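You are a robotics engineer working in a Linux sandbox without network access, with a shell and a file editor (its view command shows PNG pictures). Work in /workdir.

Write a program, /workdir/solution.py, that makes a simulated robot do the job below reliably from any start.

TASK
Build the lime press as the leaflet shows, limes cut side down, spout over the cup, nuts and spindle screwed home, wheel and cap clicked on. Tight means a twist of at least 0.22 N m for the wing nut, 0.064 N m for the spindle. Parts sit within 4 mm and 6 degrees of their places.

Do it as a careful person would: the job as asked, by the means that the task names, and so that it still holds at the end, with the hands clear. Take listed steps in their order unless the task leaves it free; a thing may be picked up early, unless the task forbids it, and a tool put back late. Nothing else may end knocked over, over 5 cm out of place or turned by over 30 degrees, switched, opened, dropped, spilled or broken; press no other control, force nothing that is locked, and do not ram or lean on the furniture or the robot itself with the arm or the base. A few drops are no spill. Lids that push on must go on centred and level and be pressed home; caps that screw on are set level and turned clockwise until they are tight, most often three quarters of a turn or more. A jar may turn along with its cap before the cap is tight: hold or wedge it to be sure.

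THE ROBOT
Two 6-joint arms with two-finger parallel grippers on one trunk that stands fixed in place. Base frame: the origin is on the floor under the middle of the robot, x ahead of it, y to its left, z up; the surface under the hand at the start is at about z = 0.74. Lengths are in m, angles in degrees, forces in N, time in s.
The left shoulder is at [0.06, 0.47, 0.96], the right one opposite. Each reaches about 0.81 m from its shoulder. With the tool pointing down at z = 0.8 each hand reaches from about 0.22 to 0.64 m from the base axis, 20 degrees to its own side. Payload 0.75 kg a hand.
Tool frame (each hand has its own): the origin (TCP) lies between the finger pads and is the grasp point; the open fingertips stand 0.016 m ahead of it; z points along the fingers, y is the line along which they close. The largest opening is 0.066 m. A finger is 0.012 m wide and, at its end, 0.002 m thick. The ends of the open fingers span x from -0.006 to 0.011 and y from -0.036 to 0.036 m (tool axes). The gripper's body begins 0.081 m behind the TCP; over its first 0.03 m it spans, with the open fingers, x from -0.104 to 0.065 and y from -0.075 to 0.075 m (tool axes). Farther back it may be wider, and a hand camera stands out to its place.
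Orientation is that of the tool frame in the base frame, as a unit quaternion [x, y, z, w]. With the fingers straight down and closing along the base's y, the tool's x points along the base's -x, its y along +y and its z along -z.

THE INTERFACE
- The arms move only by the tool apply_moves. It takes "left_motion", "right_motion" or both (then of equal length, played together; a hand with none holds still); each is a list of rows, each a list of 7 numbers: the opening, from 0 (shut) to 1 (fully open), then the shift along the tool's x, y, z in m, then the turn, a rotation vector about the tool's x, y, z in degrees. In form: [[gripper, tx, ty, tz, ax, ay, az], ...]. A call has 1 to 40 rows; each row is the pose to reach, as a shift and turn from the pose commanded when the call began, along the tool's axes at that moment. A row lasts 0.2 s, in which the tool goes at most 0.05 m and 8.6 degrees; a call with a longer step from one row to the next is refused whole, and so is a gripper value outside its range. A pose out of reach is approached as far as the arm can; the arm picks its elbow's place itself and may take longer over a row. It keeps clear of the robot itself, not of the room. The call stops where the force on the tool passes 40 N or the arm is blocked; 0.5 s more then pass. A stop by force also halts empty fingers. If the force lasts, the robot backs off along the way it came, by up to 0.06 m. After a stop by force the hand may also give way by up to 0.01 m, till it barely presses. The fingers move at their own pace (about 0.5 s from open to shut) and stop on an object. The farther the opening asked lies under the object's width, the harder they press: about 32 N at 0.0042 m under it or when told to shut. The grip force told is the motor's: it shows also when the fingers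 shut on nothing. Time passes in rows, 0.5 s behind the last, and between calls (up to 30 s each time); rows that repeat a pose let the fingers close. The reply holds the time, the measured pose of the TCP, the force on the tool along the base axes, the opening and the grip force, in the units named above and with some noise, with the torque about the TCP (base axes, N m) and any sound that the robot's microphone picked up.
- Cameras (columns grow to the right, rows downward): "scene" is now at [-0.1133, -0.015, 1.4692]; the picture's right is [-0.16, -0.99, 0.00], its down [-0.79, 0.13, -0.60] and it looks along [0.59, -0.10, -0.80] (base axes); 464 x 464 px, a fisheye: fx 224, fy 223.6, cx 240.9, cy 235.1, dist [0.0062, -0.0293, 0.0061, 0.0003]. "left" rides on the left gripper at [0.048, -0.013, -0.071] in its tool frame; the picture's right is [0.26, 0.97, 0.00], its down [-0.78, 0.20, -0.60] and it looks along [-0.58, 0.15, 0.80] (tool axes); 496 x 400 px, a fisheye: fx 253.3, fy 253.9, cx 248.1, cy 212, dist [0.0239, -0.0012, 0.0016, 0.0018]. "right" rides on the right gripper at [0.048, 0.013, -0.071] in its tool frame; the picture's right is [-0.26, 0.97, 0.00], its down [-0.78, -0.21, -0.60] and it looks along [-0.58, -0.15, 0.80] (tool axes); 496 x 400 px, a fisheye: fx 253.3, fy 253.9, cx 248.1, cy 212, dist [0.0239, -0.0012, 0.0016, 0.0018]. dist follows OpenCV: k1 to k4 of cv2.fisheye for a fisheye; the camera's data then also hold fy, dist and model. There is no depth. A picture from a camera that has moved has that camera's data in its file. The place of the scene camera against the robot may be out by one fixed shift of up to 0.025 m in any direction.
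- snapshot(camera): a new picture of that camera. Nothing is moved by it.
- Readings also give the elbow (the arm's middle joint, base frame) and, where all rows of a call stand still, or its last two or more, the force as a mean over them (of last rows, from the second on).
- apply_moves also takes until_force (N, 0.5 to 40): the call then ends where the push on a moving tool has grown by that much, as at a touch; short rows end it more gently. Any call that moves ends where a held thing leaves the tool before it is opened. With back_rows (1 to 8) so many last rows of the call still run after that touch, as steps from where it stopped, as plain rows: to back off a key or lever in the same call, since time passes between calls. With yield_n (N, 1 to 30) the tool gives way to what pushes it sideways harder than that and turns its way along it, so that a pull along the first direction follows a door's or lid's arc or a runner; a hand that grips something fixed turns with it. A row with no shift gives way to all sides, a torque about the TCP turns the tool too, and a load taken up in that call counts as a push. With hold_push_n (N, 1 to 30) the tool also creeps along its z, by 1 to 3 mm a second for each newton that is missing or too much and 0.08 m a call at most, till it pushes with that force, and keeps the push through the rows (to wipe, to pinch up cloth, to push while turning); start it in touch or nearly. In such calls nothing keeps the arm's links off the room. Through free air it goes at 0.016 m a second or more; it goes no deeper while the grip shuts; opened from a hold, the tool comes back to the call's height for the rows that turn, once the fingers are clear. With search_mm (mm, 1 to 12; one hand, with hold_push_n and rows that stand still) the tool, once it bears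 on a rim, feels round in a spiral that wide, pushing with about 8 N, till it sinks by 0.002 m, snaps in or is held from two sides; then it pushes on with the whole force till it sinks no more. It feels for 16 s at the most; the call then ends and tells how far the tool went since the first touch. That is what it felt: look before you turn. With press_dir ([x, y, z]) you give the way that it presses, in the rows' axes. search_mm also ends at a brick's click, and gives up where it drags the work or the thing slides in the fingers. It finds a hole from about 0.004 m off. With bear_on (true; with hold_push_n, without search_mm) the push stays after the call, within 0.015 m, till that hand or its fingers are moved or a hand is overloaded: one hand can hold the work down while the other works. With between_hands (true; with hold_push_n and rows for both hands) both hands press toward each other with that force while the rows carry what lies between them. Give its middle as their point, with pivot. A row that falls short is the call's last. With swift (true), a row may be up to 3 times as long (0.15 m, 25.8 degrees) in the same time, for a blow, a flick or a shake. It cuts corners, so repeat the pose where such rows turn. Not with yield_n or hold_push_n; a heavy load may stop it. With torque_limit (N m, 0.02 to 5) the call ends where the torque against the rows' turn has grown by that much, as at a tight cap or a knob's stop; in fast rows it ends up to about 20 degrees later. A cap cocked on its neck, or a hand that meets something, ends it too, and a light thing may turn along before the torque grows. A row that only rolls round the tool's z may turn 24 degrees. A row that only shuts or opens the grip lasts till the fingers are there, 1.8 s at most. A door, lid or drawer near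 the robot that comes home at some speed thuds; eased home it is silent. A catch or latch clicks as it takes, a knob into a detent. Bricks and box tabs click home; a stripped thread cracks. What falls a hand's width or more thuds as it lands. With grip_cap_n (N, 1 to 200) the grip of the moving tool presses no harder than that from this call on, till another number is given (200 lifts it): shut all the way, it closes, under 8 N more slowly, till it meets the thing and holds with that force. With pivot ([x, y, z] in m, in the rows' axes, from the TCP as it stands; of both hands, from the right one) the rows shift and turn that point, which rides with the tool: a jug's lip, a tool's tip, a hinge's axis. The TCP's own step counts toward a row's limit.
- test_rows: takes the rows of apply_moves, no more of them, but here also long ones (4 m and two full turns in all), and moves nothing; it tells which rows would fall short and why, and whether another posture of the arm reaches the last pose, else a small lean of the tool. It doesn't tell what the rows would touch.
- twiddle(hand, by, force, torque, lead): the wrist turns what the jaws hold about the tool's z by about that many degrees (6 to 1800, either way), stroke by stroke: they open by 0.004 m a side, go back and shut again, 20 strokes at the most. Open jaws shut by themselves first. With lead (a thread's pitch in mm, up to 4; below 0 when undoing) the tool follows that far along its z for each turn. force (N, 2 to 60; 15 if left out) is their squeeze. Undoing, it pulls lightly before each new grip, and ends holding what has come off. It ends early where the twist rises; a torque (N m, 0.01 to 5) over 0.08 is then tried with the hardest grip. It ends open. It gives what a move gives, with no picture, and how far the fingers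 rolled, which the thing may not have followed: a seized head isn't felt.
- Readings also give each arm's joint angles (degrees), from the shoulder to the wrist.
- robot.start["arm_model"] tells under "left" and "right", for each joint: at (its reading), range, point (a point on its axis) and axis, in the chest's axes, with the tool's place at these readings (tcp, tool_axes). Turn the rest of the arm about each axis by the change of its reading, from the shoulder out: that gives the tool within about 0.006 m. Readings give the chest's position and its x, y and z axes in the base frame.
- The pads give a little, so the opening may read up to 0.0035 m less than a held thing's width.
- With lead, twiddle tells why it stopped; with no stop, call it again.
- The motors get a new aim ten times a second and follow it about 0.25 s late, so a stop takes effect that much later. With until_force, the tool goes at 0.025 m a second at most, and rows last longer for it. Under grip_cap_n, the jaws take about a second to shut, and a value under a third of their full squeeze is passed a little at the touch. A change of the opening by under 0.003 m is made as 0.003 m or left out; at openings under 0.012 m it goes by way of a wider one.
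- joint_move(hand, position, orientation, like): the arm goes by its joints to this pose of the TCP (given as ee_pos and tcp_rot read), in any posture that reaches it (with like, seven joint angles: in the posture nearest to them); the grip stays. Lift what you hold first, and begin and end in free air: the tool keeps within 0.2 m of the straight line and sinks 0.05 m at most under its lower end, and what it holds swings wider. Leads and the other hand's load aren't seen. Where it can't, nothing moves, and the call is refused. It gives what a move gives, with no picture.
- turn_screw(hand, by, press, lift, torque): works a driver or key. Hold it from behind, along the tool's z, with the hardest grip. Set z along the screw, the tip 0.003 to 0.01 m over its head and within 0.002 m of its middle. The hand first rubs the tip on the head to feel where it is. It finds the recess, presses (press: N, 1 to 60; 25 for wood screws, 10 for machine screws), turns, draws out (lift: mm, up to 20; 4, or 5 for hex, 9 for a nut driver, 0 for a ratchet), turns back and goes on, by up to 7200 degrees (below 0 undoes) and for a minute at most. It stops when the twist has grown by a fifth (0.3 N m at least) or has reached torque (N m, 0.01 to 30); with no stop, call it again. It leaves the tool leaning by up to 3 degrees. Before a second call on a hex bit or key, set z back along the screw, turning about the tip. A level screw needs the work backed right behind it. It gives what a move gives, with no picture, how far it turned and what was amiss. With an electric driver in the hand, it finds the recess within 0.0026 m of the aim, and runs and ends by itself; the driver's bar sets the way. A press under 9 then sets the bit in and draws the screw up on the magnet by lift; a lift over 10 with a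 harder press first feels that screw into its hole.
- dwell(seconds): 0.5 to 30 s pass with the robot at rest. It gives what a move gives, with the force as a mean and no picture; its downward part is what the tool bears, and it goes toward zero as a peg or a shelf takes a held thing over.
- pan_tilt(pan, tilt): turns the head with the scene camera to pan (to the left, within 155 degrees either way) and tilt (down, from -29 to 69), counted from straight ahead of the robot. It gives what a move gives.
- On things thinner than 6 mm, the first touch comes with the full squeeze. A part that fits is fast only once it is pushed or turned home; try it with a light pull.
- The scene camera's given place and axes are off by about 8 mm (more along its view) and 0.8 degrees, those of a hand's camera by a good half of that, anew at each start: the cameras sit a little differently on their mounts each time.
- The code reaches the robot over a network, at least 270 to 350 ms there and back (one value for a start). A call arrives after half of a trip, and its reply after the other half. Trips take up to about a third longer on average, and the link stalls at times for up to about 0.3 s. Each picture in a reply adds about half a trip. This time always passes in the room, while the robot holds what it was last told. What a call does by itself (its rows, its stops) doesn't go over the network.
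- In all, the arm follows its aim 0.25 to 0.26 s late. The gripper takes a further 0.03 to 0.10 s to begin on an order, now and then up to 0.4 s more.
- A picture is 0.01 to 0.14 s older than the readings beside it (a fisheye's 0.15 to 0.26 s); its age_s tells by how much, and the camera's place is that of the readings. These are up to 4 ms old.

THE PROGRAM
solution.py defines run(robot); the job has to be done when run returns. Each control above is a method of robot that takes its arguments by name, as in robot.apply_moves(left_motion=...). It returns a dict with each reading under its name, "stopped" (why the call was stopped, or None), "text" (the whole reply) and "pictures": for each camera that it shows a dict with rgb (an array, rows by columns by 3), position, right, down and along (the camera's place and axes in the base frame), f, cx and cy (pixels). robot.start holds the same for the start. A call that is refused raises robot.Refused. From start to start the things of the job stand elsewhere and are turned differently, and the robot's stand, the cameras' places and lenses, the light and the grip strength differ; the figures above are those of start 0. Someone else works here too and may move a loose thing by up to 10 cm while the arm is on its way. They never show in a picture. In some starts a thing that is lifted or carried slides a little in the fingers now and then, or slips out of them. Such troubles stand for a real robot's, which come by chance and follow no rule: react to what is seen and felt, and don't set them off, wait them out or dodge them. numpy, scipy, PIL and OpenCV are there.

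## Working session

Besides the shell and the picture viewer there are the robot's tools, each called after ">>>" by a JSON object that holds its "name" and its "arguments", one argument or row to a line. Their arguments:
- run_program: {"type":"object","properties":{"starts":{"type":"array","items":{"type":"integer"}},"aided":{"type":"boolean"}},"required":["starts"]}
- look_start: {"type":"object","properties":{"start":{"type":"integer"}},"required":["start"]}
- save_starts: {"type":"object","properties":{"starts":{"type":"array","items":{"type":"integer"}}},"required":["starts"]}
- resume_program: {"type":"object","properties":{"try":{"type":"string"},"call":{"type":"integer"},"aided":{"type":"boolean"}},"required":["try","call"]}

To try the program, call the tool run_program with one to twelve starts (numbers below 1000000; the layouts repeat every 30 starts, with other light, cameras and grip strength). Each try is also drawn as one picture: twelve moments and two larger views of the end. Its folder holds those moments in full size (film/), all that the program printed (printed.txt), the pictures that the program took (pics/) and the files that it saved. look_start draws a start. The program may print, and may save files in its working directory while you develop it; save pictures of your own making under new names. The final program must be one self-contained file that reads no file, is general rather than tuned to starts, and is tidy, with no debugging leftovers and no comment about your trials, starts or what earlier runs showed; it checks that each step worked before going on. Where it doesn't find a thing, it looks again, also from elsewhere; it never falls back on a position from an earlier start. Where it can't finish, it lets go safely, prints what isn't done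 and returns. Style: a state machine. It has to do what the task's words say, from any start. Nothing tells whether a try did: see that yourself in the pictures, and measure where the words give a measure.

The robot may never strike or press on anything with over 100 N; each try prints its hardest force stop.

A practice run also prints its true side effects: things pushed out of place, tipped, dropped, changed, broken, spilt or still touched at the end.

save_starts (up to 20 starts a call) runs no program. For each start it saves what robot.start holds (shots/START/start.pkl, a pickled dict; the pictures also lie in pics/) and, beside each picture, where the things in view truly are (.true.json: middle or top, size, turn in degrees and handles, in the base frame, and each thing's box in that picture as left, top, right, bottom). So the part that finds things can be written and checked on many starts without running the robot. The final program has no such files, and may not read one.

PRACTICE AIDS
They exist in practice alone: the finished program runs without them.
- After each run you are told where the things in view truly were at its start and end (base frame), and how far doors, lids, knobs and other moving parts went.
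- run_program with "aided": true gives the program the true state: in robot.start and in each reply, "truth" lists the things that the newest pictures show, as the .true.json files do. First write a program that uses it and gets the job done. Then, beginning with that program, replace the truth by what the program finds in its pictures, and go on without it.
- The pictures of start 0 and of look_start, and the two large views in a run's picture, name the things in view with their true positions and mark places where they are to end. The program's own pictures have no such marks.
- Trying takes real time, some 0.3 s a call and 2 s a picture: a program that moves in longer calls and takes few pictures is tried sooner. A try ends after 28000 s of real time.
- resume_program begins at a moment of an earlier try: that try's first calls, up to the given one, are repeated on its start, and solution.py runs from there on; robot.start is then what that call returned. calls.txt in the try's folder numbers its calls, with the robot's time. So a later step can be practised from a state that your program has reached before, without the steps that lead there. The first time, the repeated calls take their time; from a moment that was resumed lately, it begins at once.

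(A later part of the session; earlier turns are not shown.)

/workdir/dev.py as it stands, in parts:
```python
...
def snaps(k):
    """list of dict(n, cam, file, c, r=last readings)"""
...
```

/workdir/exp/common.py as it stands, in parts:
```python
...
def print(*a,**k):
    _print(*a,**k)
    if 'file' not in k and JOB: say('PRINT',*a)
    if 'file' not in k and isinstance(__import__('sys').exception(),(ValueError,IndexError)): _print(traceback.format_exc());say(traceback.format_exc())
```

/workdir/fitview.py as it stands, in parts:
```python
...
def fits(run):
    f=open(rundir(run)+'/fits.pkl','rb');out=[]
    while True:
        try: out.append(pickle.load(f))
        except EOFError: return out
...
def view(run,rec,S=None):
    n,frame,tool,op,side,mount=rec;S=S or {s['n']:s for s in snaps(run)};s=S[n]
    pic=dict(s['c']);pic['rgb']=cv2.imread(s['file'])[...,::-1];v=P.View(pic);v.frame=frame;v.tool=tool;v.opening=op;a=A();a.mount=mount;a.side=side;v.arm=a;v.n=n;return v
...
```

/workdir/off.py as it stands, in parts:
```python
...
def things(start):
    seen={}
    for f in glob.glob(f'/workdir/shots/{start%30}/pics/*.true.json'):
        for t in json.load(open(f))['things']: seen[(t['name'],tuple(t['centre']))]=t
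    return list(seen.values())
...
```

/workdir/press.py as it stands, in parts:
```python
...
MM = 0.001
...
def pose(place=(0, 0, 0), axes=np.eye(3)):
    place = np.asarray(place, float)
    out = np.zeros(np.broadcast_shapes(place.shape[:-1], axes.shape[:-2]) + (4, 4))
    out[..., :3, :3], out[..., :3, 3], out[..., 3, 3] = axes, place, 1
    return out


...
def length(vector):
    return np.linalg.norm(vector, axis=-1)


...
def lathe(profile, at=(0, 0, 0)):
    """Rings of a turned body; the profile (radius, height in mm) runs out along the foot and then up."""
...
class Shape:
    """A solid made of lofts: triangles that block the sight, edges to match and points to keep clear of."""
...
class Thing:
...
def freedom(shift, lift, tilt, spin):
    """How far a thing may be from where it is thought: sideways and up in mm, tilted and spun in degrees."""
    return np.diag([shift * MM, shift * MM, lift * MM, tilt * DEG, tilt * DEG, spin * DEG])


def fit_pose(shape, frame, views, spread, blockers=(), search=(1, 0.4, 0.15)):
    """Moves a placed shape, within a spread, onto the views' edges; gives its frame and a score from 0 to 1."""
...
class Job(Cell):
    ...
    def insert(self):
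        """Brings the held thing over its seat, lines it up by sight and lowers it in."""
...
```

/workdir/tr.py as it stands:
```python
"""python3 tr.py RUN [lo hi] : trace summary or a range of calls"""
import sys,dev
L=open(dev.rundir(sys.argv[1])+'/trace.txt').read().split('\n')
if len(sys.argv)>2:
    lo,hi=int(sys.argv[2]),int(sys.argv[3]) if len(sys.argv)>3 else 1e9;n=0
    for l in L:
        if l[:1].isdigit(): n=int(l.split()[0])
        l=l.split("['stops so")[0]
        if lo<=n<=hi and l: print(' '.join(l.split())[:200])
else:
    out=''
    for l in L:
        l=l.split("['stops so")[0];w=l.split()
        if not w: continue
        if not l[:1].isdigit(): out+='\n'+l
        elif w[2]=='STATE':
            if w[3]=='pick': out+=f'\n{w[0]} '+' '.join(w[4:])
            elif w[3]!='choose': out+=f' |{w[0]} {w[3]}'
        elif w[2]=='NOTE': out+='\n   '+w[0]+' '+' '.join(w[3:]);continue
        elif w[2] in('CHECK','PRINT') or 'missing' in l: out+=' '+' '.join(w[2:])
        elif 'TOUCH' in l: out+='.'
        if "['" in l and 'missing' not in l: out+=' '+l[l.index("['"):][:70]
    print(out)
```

```bash
cd /workdir && python3 tr.py 030 331 364 | cut -c1-170; python3 fitview.py 030 341,343,349,355,361 
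```

```text
331 734s/608 l 2 TOUCH [272.4 -40.5 761.9] err [-1.6 -0.3 -0.6] [ 0. -0.4 -0.1] F [ 1.2 -2.2 2.4] op58.0
332 736s/610 l open 0.0 -> 40.0 sq25 moved [0.7 0.4 0.4]
333 738s/612 l 4 [272.4 -41.2 787.4] err [ 2.3 -1.9 3. ] [ 0.5 0.3 -0.3] F [ 1.6 -3.6 -5.9] op40.0
333 738s/612 STATE insert left lime seat w44 lean25
334 747s/620 l 35 [468.2 180.4 879.4] err [0.7 0.4 0.8] [-0. 0.1 -0.5] F [ 2. -0.8 2.6] op40.0
335 747s/622 fit HELD lime [335] 0.35 [-0.4 0.6 0.3] [-0. -0. 0.] 0.1s
335 747s/622 fit base [335] 0.41 [-0.9 -0.1 0.9] [-0.2 0.1 -0.3] 0.0s
335 747s/622 fit ring [335] 0.28 [ 0.4 -0.8 0.4] [-0. -0. 0.] 0.0s
336 749s/625 l 4 [490. 188.3 860. ] err [1.4 0.1 0.2] [-0.1 0.3 -0.2] F [-5.7 5.6 1.8] op40.0
337 749s/626 fit HELD lime [337] 0.31 [-0.3 -0.6 0.1] [ 0. -0. -0.] 0.1s
337 749s/626 fit base [335, 337] 0.40 [-0. 0.1 -0. ] [-0. 0. 0.] 0.1s
337 749s/626 fit ring [335, 337] 0.34 [ 0.6 0. -0.4] [ 0. 0.1 -0. ] 0.1s
338 752s/628 l 2 [489. 189.2 856.4] err [ 0.7 -0.3 0.1] [0.1 0.2 0. ] F [ 1. -0.4 2.8] op40.0
339 753s/629 l 2 [489. 189.2 853.4] err [ 0.4 -0.6 -0.3] [0.1 0.2 0. ] F [-0.5 -0.7 2.6] op40.0
340 755s/632 l 5 TOUCH [489. 189.2 844.9] err [ 0.6 -0.6 -0.1] [0.2 0.2 0.3] F [ 0.9 -1.2 2.4] op40.0
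341 757s/633 l 1 TOUCH [489. 189.2 843.9] err [ 0.3 -0.5 -0.7] [0.2 0.2 0.3] F [ 0.9 -0.9 2.4] op40.0
342 758s/634 l open 48.0 -> 48.2 sq0 moved [-1. 0.4 0.4]
343 760s/635 l 4 [489.5 189.3 875.5] err [0.9 0.5 0.7] [-0.1 0.3 -0.1] F [-0.1 -0.7 -3.6] op48.2
343 760s/635 STATE check left lime seat w44 lean25
344 762s/636 l open 66.0 -> 65.9 sq0 moved [ 0.2 -0.8 -0.7]
346 765s/639 l 9 [468.4 178.6 880. ] err [ 0.4 -1.2 -0.7] [0.4 0.1 0. ] F [ 0. -0.6 2.8] op65.9
347 765s/640 fit base [345, 347] 0.47 [ 0.2 -0.6 -0.1] [ 0. -0. -0.1] 0.1s
347 765s/640 fit lime [345, 347] 0.51 [ 1.4 -0.8 -3.4] [-0. -0. 0.] 0.1s
347 765s/640 CHECK lime [-2.7 -0.8 2.5] [ 0. -0. 0.] False
347 765s/640 STATE choose
347 765s/641 STATE pick left lime seat w44 lean25
348 770s/643 l 8 [473.6 214.7 889.3] err [-0.9 1.9 0.8] [ 0.1 -0.1 -0.2] F [ 0.3 -0.1 2.5] op65.9
349 770s/644 fit lime [349] 0.44 [-0.7 0.6 0.7] [ 0. -0. -0.] 0.1s
350 772s/647 l 3 [487.1 188.6 874.3] err [-18.5 14.5 4.6] [-1.7 -0.6 -0.9] F [-7.6 13.8 6.3] op52.9
351 772s/648 fit lime [349, 351] 0.29 [ 0.1 0. -0.1] [-0. 0. 0.] 0.2s
352 775s/653 l 7 [487. 188.6 869.9] err [-21.2 13.6 1.8] [-1.5 -0.6 -0.5] F [-3.4 9.9 15. ] op53.3
352 775s/653 PRINT pick: the left hand has come down on something
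352 775s/653 STATE recover left lime seat w44 lean25
353 777s/655 l 4 [499.1 209.4 907.3] err [ 1.6 -0.9 2. ] [-0.3 0.2 -0.5] F [ 1. -0.6 -4.8] op51.1
353 777s/655 STATE choose
353 777s/656 STATE pick left lime seat w44 lean25
354 780s/657 l 3 [474. 215.7 888.9] err [ 2.3 -1.9 -0.7] [0.1 0.3 0. ] F [ 0.3 -0.7 3.1] op65.9
355 780s/658 fit lime [355] 0.44 [-0.1 -6.8 -0.8] [-0. 0. 0.] 0.1s
356 782s/661 l 3 [489.7 182.3 873.9] err [-21.4 17.1 3. ] [-2. -0.7 1. ] F [-13.8 16.7 13.7] op53.6
357 782s/662 fit lime [355, 357] 0.29 [ 0. -0. -0.1] [ 0. -0. -0.] 0.2s
358 785s/665 l 1 [489.7 182.3 870.7] err [-23.5 16.1 0.7] [-1.9 -1.2 1.8] F [-7.9 12.5 20.2] op54.4
358 785s/665 PRINT pick: the left hand has come down on something
358 785s/665 STATE recover left lime seat w44 lean25
359 787s/667 l 4 [502.1 206.1 910. ] err [ 1.6 -0.6 1.6] [ 0.1 0.2 -0.4] F [ 0.9 0.1 -4.6] op50.4
359 787s/667 STATE choose
359 787s/668 STATE pick left lime seat w44 lean25
360 796s/673 l 34 [489.3 152.4 889.7] err [-0.3 1. -0. ] [-0. -0. 0.1] F [ 0.1 -0.3 2.6] op65.5
361 796s/674 fit lime [361] 0.18 [2.2 1.1 1.3] [-0. 0. -0.] 0.1s
362 798s/675 l 3 [483.7 181.9 874.7] err [-2. 1.9 0.6] [ 0. 0. -0.] F [ 7.9 -7.4 -1.4] op50.4
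363 798s/676 fit lime [361, 363] 0.19 [2.2 1.4 0.1] [-0. 0. -0.] 0.1s
363 798s/676 PRINT pick: the lime isn't where it should be
363 798s/676 STATE recover left lime seat w44 lean25
364 801s/677 l 4 [482.5 179.7 903.3] err [-1. -0.8 1.3] [ 0.1 -0. -0.4] F [ 1.2 -0.8 -4.5] op50.4
364 801s/677 STATE choose
364 801s/677 STATE search
```

View /workdir/tmp/a.png

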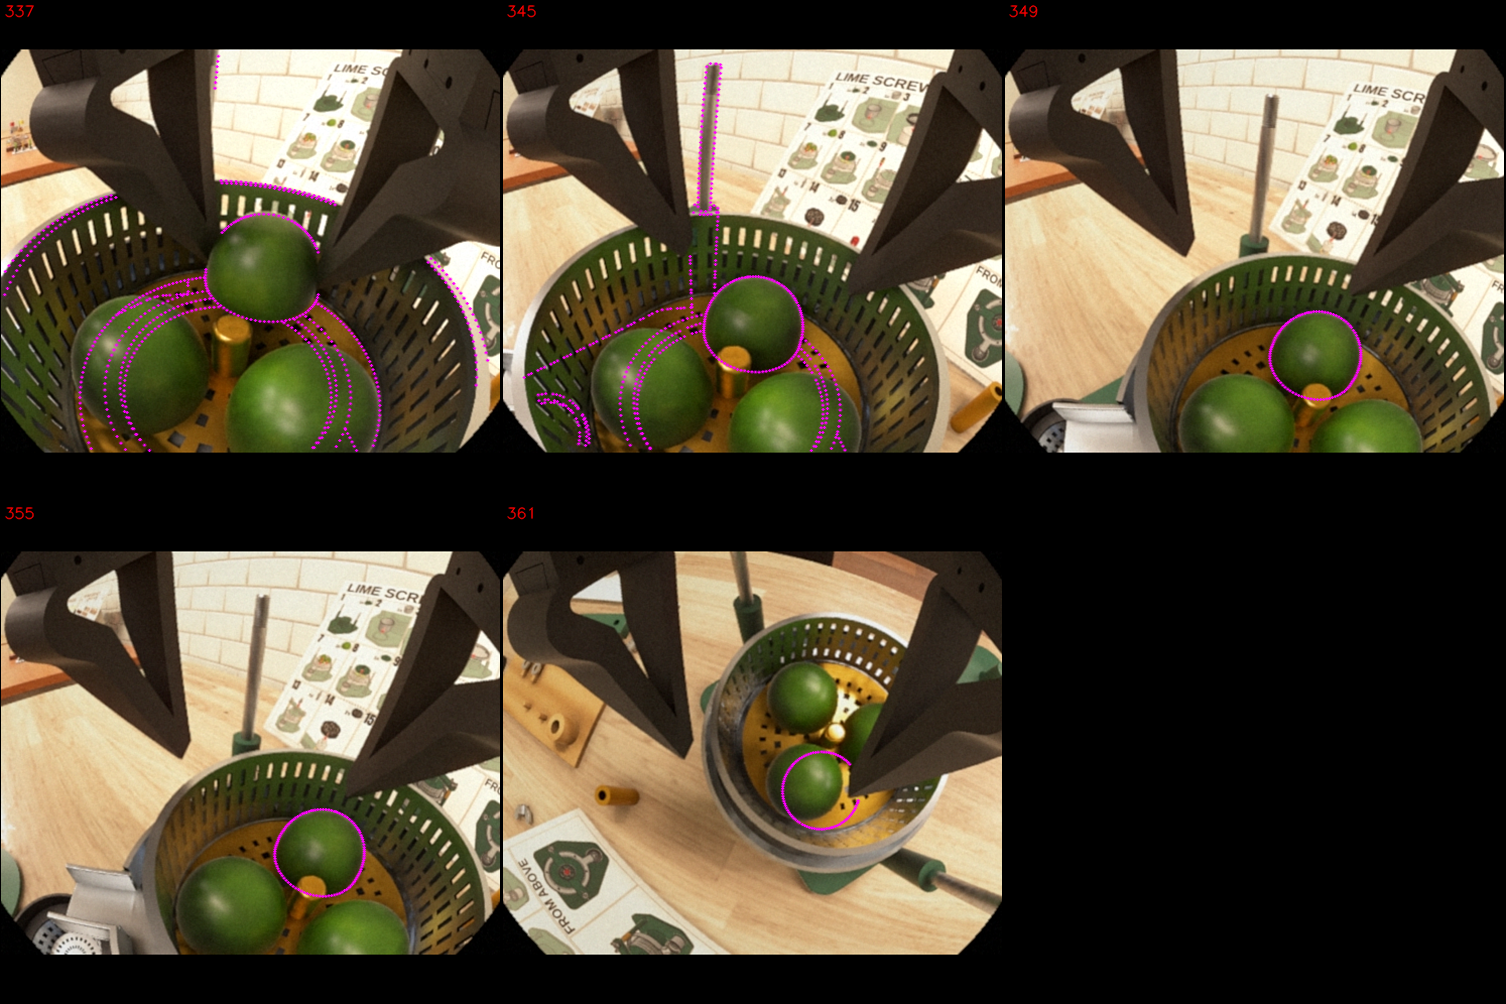

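```bash
cd /workdir && python3 - <<'E'
import off,collections
S=collections.defaultdict(collections.Counter)
for k in range(30):
    for t in off.things(k): S[t['name']][tuple(t['size'])]+=1
for n,c in S.items(): print(n,dict(c))
E
for r in 020 022 024 030; do python3 tr.py $r 2>/dev/null | grep -o "CHECK [a-z]* \[[^]]*\] \[[^]]*\]" | tr '\n' ';'; echo; done; sed -n 1,135p src/20_view.py
```

```text
screw press base {(0.226, 0.216, 0.195): 30}
juice cup {(0.052, 0.051, 0.04): 30}
pip strainer {(0.056, 0.053, 0.023): 30}
juice pan {(0.152, 0.179, 0.028): 30}
slotted press ring {(0.119, 0.117, 0.05): 30}
brass sieve {(0.107, 0.107, 0.024): 30}
lime half {(0.046, 0.046, 0.026): 89}
press plate {(0.108, 0.108, 0.039): 30}
crossbar {(0.22, 0.03, 0.02): 30}
brass sleeve {(0.018, 0.018, 0.05): 60}
washer {(0.021, 0.021, 0.003): 60}
wing nut {(0.04, 0.017, 0.023): 31}
CHECK cup [ 0.5 -0. 0.5] [-0.2 -0.7 0. ];CHECK strainer [ 0.8 1.3 -0.7] [-0.4 -1.2 -0. ];
CHECK pan [ 0.5 -1. -0.3] [-0. 0.1 -0.3];CHECK ring [-1. -1. 0.1] [-0.1 -0.1 0. ];CHECK sieve [ 0.2 1.5 -0.9] [-0.1 0.3 0. ];CHECK lime [-1.7 0. 2.7] [-1.2 3.5 0. ];CHECK lime [-3.4 0.9 -3.7] [0.2 0.1 0. ];
CHECK lime [0.1 1.1 1.7] [ 0. 0. -0.];CHECK lime [-1.4 -2.5 -1.2] [-0. 0. 0.];CHECK lime [-1.2 1.3 -0.2] [-0.4 0.3 0. ];CHECK plate [ 1.8 -0. 0.8] [ 0.3 -0.1 -0. ];CHECK sleeve [-0.8 0.3 0. ] [0.2 0.1 0. ];CHECK sleeve [-0.1 -0.1 -0.1] [ 0.1 0.1 -0. ];
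CHECK cup [ 0.1 -1. 0.5] [-0.1 -1. -0. ];CHECK strainer [-0.1 -1.1 -0.2] [0. 0.4 0. ];CHECK pan [0.2 0.4 0. ] [-0.3 0.3 -0.1];CHECK ring [ 0.8 -0.3 0.3] [-0.1 -0.1 -0. ];CHECK sieve [-0.4 -0.6 -0.4] [-0.3 0.3 -0. ];CHECK lime [-1.1 -0.1 0. ] [ 0.1 0.4 -0. ];CHECK lime [-0.6 -0.2 2.3] [-0. -0. -0.];CHECK lime [-2.7 -0.8 2.5] [ 0. -0. 0.];


# ---------------------------------------------------------------- pictures

def given_camera(picture):
    axes = np.column_stack([picture["right"], picture["down"], picture["along"]])
    return pose(picture["position"], Rotation.from_matrix(axes).as_matrix())


def above(value, limit, width):
    """A soft step from 0 to 1."""
    return np.clip(0.5 + (value - limit) / width, 0, 1)


def tints(image, window):
    """How well each pixel fits each colour, from 0 to 1; the window spans the surroundings, in pixels."""
    image = np.clip(image, 0, 255).astype(np.uint8)
    red, green, blue = np.log(image + np.float32(8)).transpose(2, 0, 1)
    usual = np.log(cv2.medianBlur(image, window | 1) + np.float32(8)).transpose(2, 0, 1)
    warm, yellow, dark = red - green, green - blue, usual[0] - red
    unlike = np.maximum(above(dark, 0.14, 0.16), above(usual[0] - usual[2] - red + blue, 0.14, 0.16))
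    greenish, dull = above(-warm, 0.08, 0.15), above(0.17, np.abs(warm - 0.13), 0.1) * above(-yellow, -0.45, 0.2)
    return {"green": greenish * above(-yellow, -0.85, 0.3), "lime": greenish * above(yellow, 0.8, 0.3),
            "red": above(warm, 0.7, 0.3), "brass": above(warm, 0.03, 0.1) * above(yellow, 0.95, 0.4),
            "black": dull * above(dark, 0.6, 0.5), "steel": dull * unlike,
            "wood": above(warm, 0.14, 0.1) * above(yellow, 0.48, 0.2),
            "white": above(-yellow, -0.1, 0.1) * above(red, 5.2, 0.3),
            "paper": above(-warm, -0.1, 0.08) * above(-yellow, -0.3, 0.15) * (1 - greenish)}


def edge_tensor(image):
    """The colour gradient's structure tensor (xx, xy, yy), scaled by the brightness around."""
    image = cv2.GaussianBlur(image.astype(np.float32), (0, 0), 0.6)
    scale = 1 / (cv2.GaussianBlur(image.mean(2), (0, 0), 4) + 60)
    across, down = (cv2.Scharr(image, -1, *order) / 32 * scale[..., None] for order in ((1, 0), (0, 1)))
    return np.stack([(across * across).mean(2), (across * down).mean(2), (down * down).mean(2)], -1)


class View:
    """A fisheye picture with the pose of its camera."""

    def __init__(self, picture, arm=None):
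        self.rgb = np.asarray(picture["rgb"], np.uint8)
        self.focal = np.array([picture["f"], picture["fy"]])
        self.centre = np.array([picture["cx"], picture["cy"]])
        self.dist = np.array(picture["dist"])
        self.arm, self.frame, self.load = arm, given_camera(picture), []
        if arm:
            self.motor, self.opening = arm.motor.copy(), arm.opening
            self.locate()

    def locate(self):
        self.tool = self.arm.tool_at(self.arm.true_angles(self.motor))
        self.frame = self.tool @ self.arm.mount

    @property
    def eye(self):
        return self.frame[:3, 3]

    def stretch(self, angle):
        square, k = angle * angle, self.dist
        return 1 + square * (k[0] + square * (k[1] + square * (k[2] + square * k[3])))

    def pixels(self, points, frame=None):
        frame = self.frame if frame is None else frame
        local = (points - frame[:3, 3]) @ frame[:3, :3]
        across = np.hypot(local[..., 0], local[..., 1]) + 1e-12
        angle = np.minimum(np.arctan2(across, local[..., 2]), 1.5)
        return self.centre + self.focal * local[..., :2] * (angle * self.stretch(angle) / across)[..., None]

    def local_rays(self, pixels):
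        flat = (pixels - self.centre) / self.focal
        bent = angle = length(flat)
        for _ in range(5):
            angle = bent / self.stretch(angle)
        return np.concatenate([unit(flat) * np.sin(angle)[..., None], np.cos(angle)[..., None]], -1)

    def on_level(self, pixels, height):
        rays = self.local_rays(np.asarray(pixels, float)) @ self.frame[:3, :3].T
        return self.eye + rays * (height - self.eye[2]) / np.minimum(rays[..., 2:], -1e-3)

    def sample(self, image, pixels):
        """Bilinear values of an image at pixels of shape (rows, columns, 2)."""
        return cv2.remap(image, pixels.astype(np.float32), None, cv2.INTER_LINEAR)

    @cached_property
    def gradients(self):
        return edge_tensor(self.rgb)

    @cached_property
    def tints(self):
        return tints(self.rgb, 71)

    def edge_strength(self, pixels, normals, offsets):
        """From 0 to 1, how plain an edge runs across each normal at each offset along it."""
        scan = pixels[:, None] + normals[:, None] * offsets[:, None]
        xx, xy, yy = cv2.split(cv2.remap(self.gradients, scan.astype(np.float32), None, cv2.INTER_CUBIC))
        nx, ny = normals.T[..., None]
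        across = np.maximum(nx * nx * xx + 2 * nx * ny * xy + ny * ny * yy, 0)
        strength = np.maximum(np.sqrt(across) - np.sqrt(np.maximum(xx + yy - across, 0)), 0)
        return strength / (strength + 0.03)

    def shows(self, pixels):
        columns, rows = np.clip(np.round(pixels), 0, np.array(self.clear_mask.shape[::-1]) - 1).astype(int).T
        return self.clear_mask[rows, columns] > 0

    @cached_property
    def clear_mask(self):
        """Where neither the lens's rim nor a finger is."""
        rows, columns = self.rgb.shape[:2]
        mask = np.zeros((rows, columns), np.uint8)
        cv2.circle(mask, tuple(np.round(self.centre).astype(int).tolist()), int(self.focal[0] * 1.06), 1, -1)
        mask[:2] = mask[-2:] = mask[:, :2] = mask[:, -2:] = 0
        if self.arm:
            cover = np.zeros_like(mask)
            for side, piece in itertools.product((1, -1), FINGER_PIECES):
                corners = on_finger(piece, side, self.opening)
                dense = np.concatenate([np.linspace(a, b, 6) for a, b in itertools.combinations(corners, 2)])
                cv2.fillConvexPoly(cover, cv2.convexHull(self.pixels(dense, self.arm.mount).astype(np.int32)), 1)
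            mask[cv2.dilate(cover, np.ones((5, 5), np.uint8)) > 0] = 0
        return mask


# Finger outlines in mm and tool axes, y counted from the fingertip's inner face.
FINGER_EDGES = [[(-1.27, -0.05, 16), (-25.21, 6.66, -50)],
                [(9.0, 0, 16), (-1.27, -0.05, 16)],
                [(8.38, 2.25, 16), (16.67, 19.92, -25)]]
FINGER_PIECES = [[(-1.3, 0, 16), (9, 0, 16), (8.4, 2.3, 16), (-1.3, 2.3, 16), (-29, 7.7, -60), (-29, 24, -60),
                  (21, 5.5, -40), (19.5, 26, -40)],
                 [(21, 5.5, -40), (19.5, 26, -40), (33, 7, -52), (33, 26, -52), (33, 7.5, -66), (33, 26, -66),
                  (-29, 7.7, -60), (-29, 26, -60), (0, 9, -90), (0, 26, -90)]]


def on_finger(points_mm, side, opening):
    return (np.array(points_mm) * MM + [0, opening / 2, 0]) * [1, side, 1]
```

```bash
cd /workdir && cat pf.py | head -30; cat > tmp/t1.py <<'E'
import sys;sys.path.insert(0,'/workdir')
import pf,press as P,numpy as np
from press import *
np.set_printoptions(precision=1,suppress=True,linewidth=200)
E
cat fitview.py
```

```text
from param import *
import fitview as FV,off
from dev import snaps
def sets_of(name,runs,spread=(2,1,1,2),held=False,only=None):
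    sets=[]
    for run in runs:
        F=FV.fits(run);S={s['n']:s for s in snaps(run)};seen=set()
        for f in F[::-1]:
            ids=tuple(v[0] for v in f['views'])
            if f['name']==name and f['held']==held and (len(ids)==2 or held) and ids not in seen and f['score']>.2 and (only is None or ids[-1] in only):
                seen.add(ids);sets.append([f['frame'],[FV.view(run,r,S) for r in f['views']],P.freedom(*spread)])
    print([[v.n for v in s[1]] for s in sets])
    return sets
def show(name,sh,sets,w,size=400,cols=4,most=8):
    ims=[]
    for f,W,_ in sets:
        for v in W:
            P.KINDS[name]=sh;ims.append(off.overlay(v,[(sh,f)],P.carry(f,sh.middle),w,size=size))
    off.tile(ims[:most],cols)
"""python3 fitview.py RUN n1,n2,.. [name] [width_m] : pictures with fitted overlay (fit whose last view is n)"""
import sys,pickle,cv2,numpy as np,off,press as P
from dev import rundir,snaps
def fits(run):
    f=open(rundir(run)+'/fits.pkl','rb');out=[]
    while True:
        try: out.append(pickle.load(f))
        except EOFError: return out
class A: pass
def view(run,rec,S=None):
    n,frame,tool,op,side,mount=rec;S=S or {s['n']:s for s in snaps(run)};s=S[n]
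    pic=dict(s['c']);pic['rgb']=cv2.imread(s['file'])[...,::-1];v=P.View(pic);v.frame=frame;v.tool=tool;v.opening=op;a=A();a.mount=mount;a.side=side;v.arm=a;v.n=n;return v
if __name__=='__main__':
    import os;os.system('rm -f /workdir/tmp/a.png')
    run=sys.argv[1];F=fits(run);ims=[];name=sys.argv[3] if len(sys.argv)>3 else None;w=float(sys.argv[4]) if len(sys.argv)>4 else None
    plain=len(sys.argv)>5
    for n in map(int,sys.argv[2].split(',')):
        n=min({v[0] for f in F for v in f['views']},key=lambda k:abs(k-n))
        fs=[f for f in F if n in [v[0] for v in f['views']]];fs=[f for f in fs if f['views'][-1][0]==n] or fs
        last={}
        for f in fs: last[f['name'],f['held']]=f
        v=view(run,next(r for r in fs[0]['views'] if r[0]==n));items=[(P.KINDS[f['name']],f['frame']) for f in last.values()]
        c=[P.carry(f['frame'],P.KINDS[f['name']].middle) for f in last.values() if f['name']==name]
        ims.append(off.overlay(v,items,c[0] if c else None,w,size=500))
        if plain: ims.append(off.overlay(v,[],c[0] if c else None,w,size=500))
    off.tile(ims,3 if not plain else 4)
```

```bash
cd /workdir && cat > tmp/t1.py <<'E'
import sys;sys.path.insert(0,'/workdir')
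import fitview as FV,press as P,numpy as np
from dev import snaps
from press import *
np.set_printoptions(precision=1,suppress=True,linewidth=200)
sets=[]
for run in ('022','024','030'):
    F=FV.fits(run);S={s['n']:s for s in snaps(run)}
    for f in F:
        if f['name']=='lime' and not f['held'] and len(f['views'])==2 and f['score']>.3: sets.append((f,[FV.view(run,r,S) for r in f['views']]))
print(len(sets),[f['views'][-1][0] for f,_ in sets])
def dome(r,h,p): return Shape(lathe([(0,0),*[(r*abs(np.cos(a))**p,h*np.sin(a)**p) for a in np.linspace(0,np.pi/2,12)]]),spacing=2*MM)
for r,h,p in ((22.4,25.6,.92),(22.8,25.6,.92),(23.1,25.8,.92),(22.8,26,1),(23.1,26,1),(22.6,26,.96)):
    sh=dome(r,h,p);zs=[];sc=[]
    for f,V in sets:
        fr,s=fit_pose(sh,pose(f['frame'][:3,3]),V,freedom(2,4,.02,.02),[Thing(n,g) for n,g in f['others'] if length(g[:3,3]-f['frame'][:3,3])<.15]);z=(fr[2,3]-.74)*1e3
        zs.append(z-(80.2 if z>50 else 8 if z>6 else 0));sc.append(s)
    print(r,h,p,np.mean(sc).round(3),np.array(zs))
E
python3 tmp/t1.py; python3 fitview.py 030 240,268,285,347 lime 0.07
```

```text
21 [239, 266, 270, 310, 239, 257, 262, 279, 299, 304, 321, 406, 425, 241, 264, 269, 286, 305, 310, 327, 347]
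22.4 25.6 0.92 0.528 [ 0.5  2.8  3.1 -3.9  0.6  2.  -1.6  0.1 -0.5  0.   1.6 -2.5 -0.2  0.1  3.6 -0.5  2.   4.1 -1.1  1.8  4.2]
22.8 25.6 0.92 0.506 [-1.3  1.1  1.3 -4.9 -1.3  0.1  4.8 -1.3 -2.  -1.4  0.9 -3.3 -1.5 -1.8  1.9 -1.9  1.3  3.3 -2.5  1.1  3.4]
23.1 25.8 0.92 0.474 [-2.6 -0.2 -0.1 -3.1 -2.5 -1.3  3.5 -2.6 -3.1 -2.6  0.2 -4.4 -2.5  4.8  0.4  5.2  0.5  2.5 -3.6  0.4  2.6]
22.8 26 1 0.497 [-0.7  1.9  2.2 -3.9 -0.7  0.9  5.6 -0.6 -1.2 -0.4  1.8 -3.  -0.7 -1.   2.5 -0.8  2.2  4.2 -1.5  1.9  4.2]
23.1 26 1 0.476 [-1.7  0.7  0.8 -2.4 -1.6 -0.5  4.4 -1.6 -2.2 -1.5  1.2 -2.6 -1.7  5.7  1.  -1.8  1.7  3.5 -2.5  1.4  3.6]
22.6 26 0.96 0.522 [-0.1  2.3  2.6 -4.1 -0.1  1.5  5.9 -0.5 -0.9 -0.3  1.5 -3.2 -0.6 -0.5  3.1 -0.7  1.9  4.  -1.4  1.7  4.1]
```

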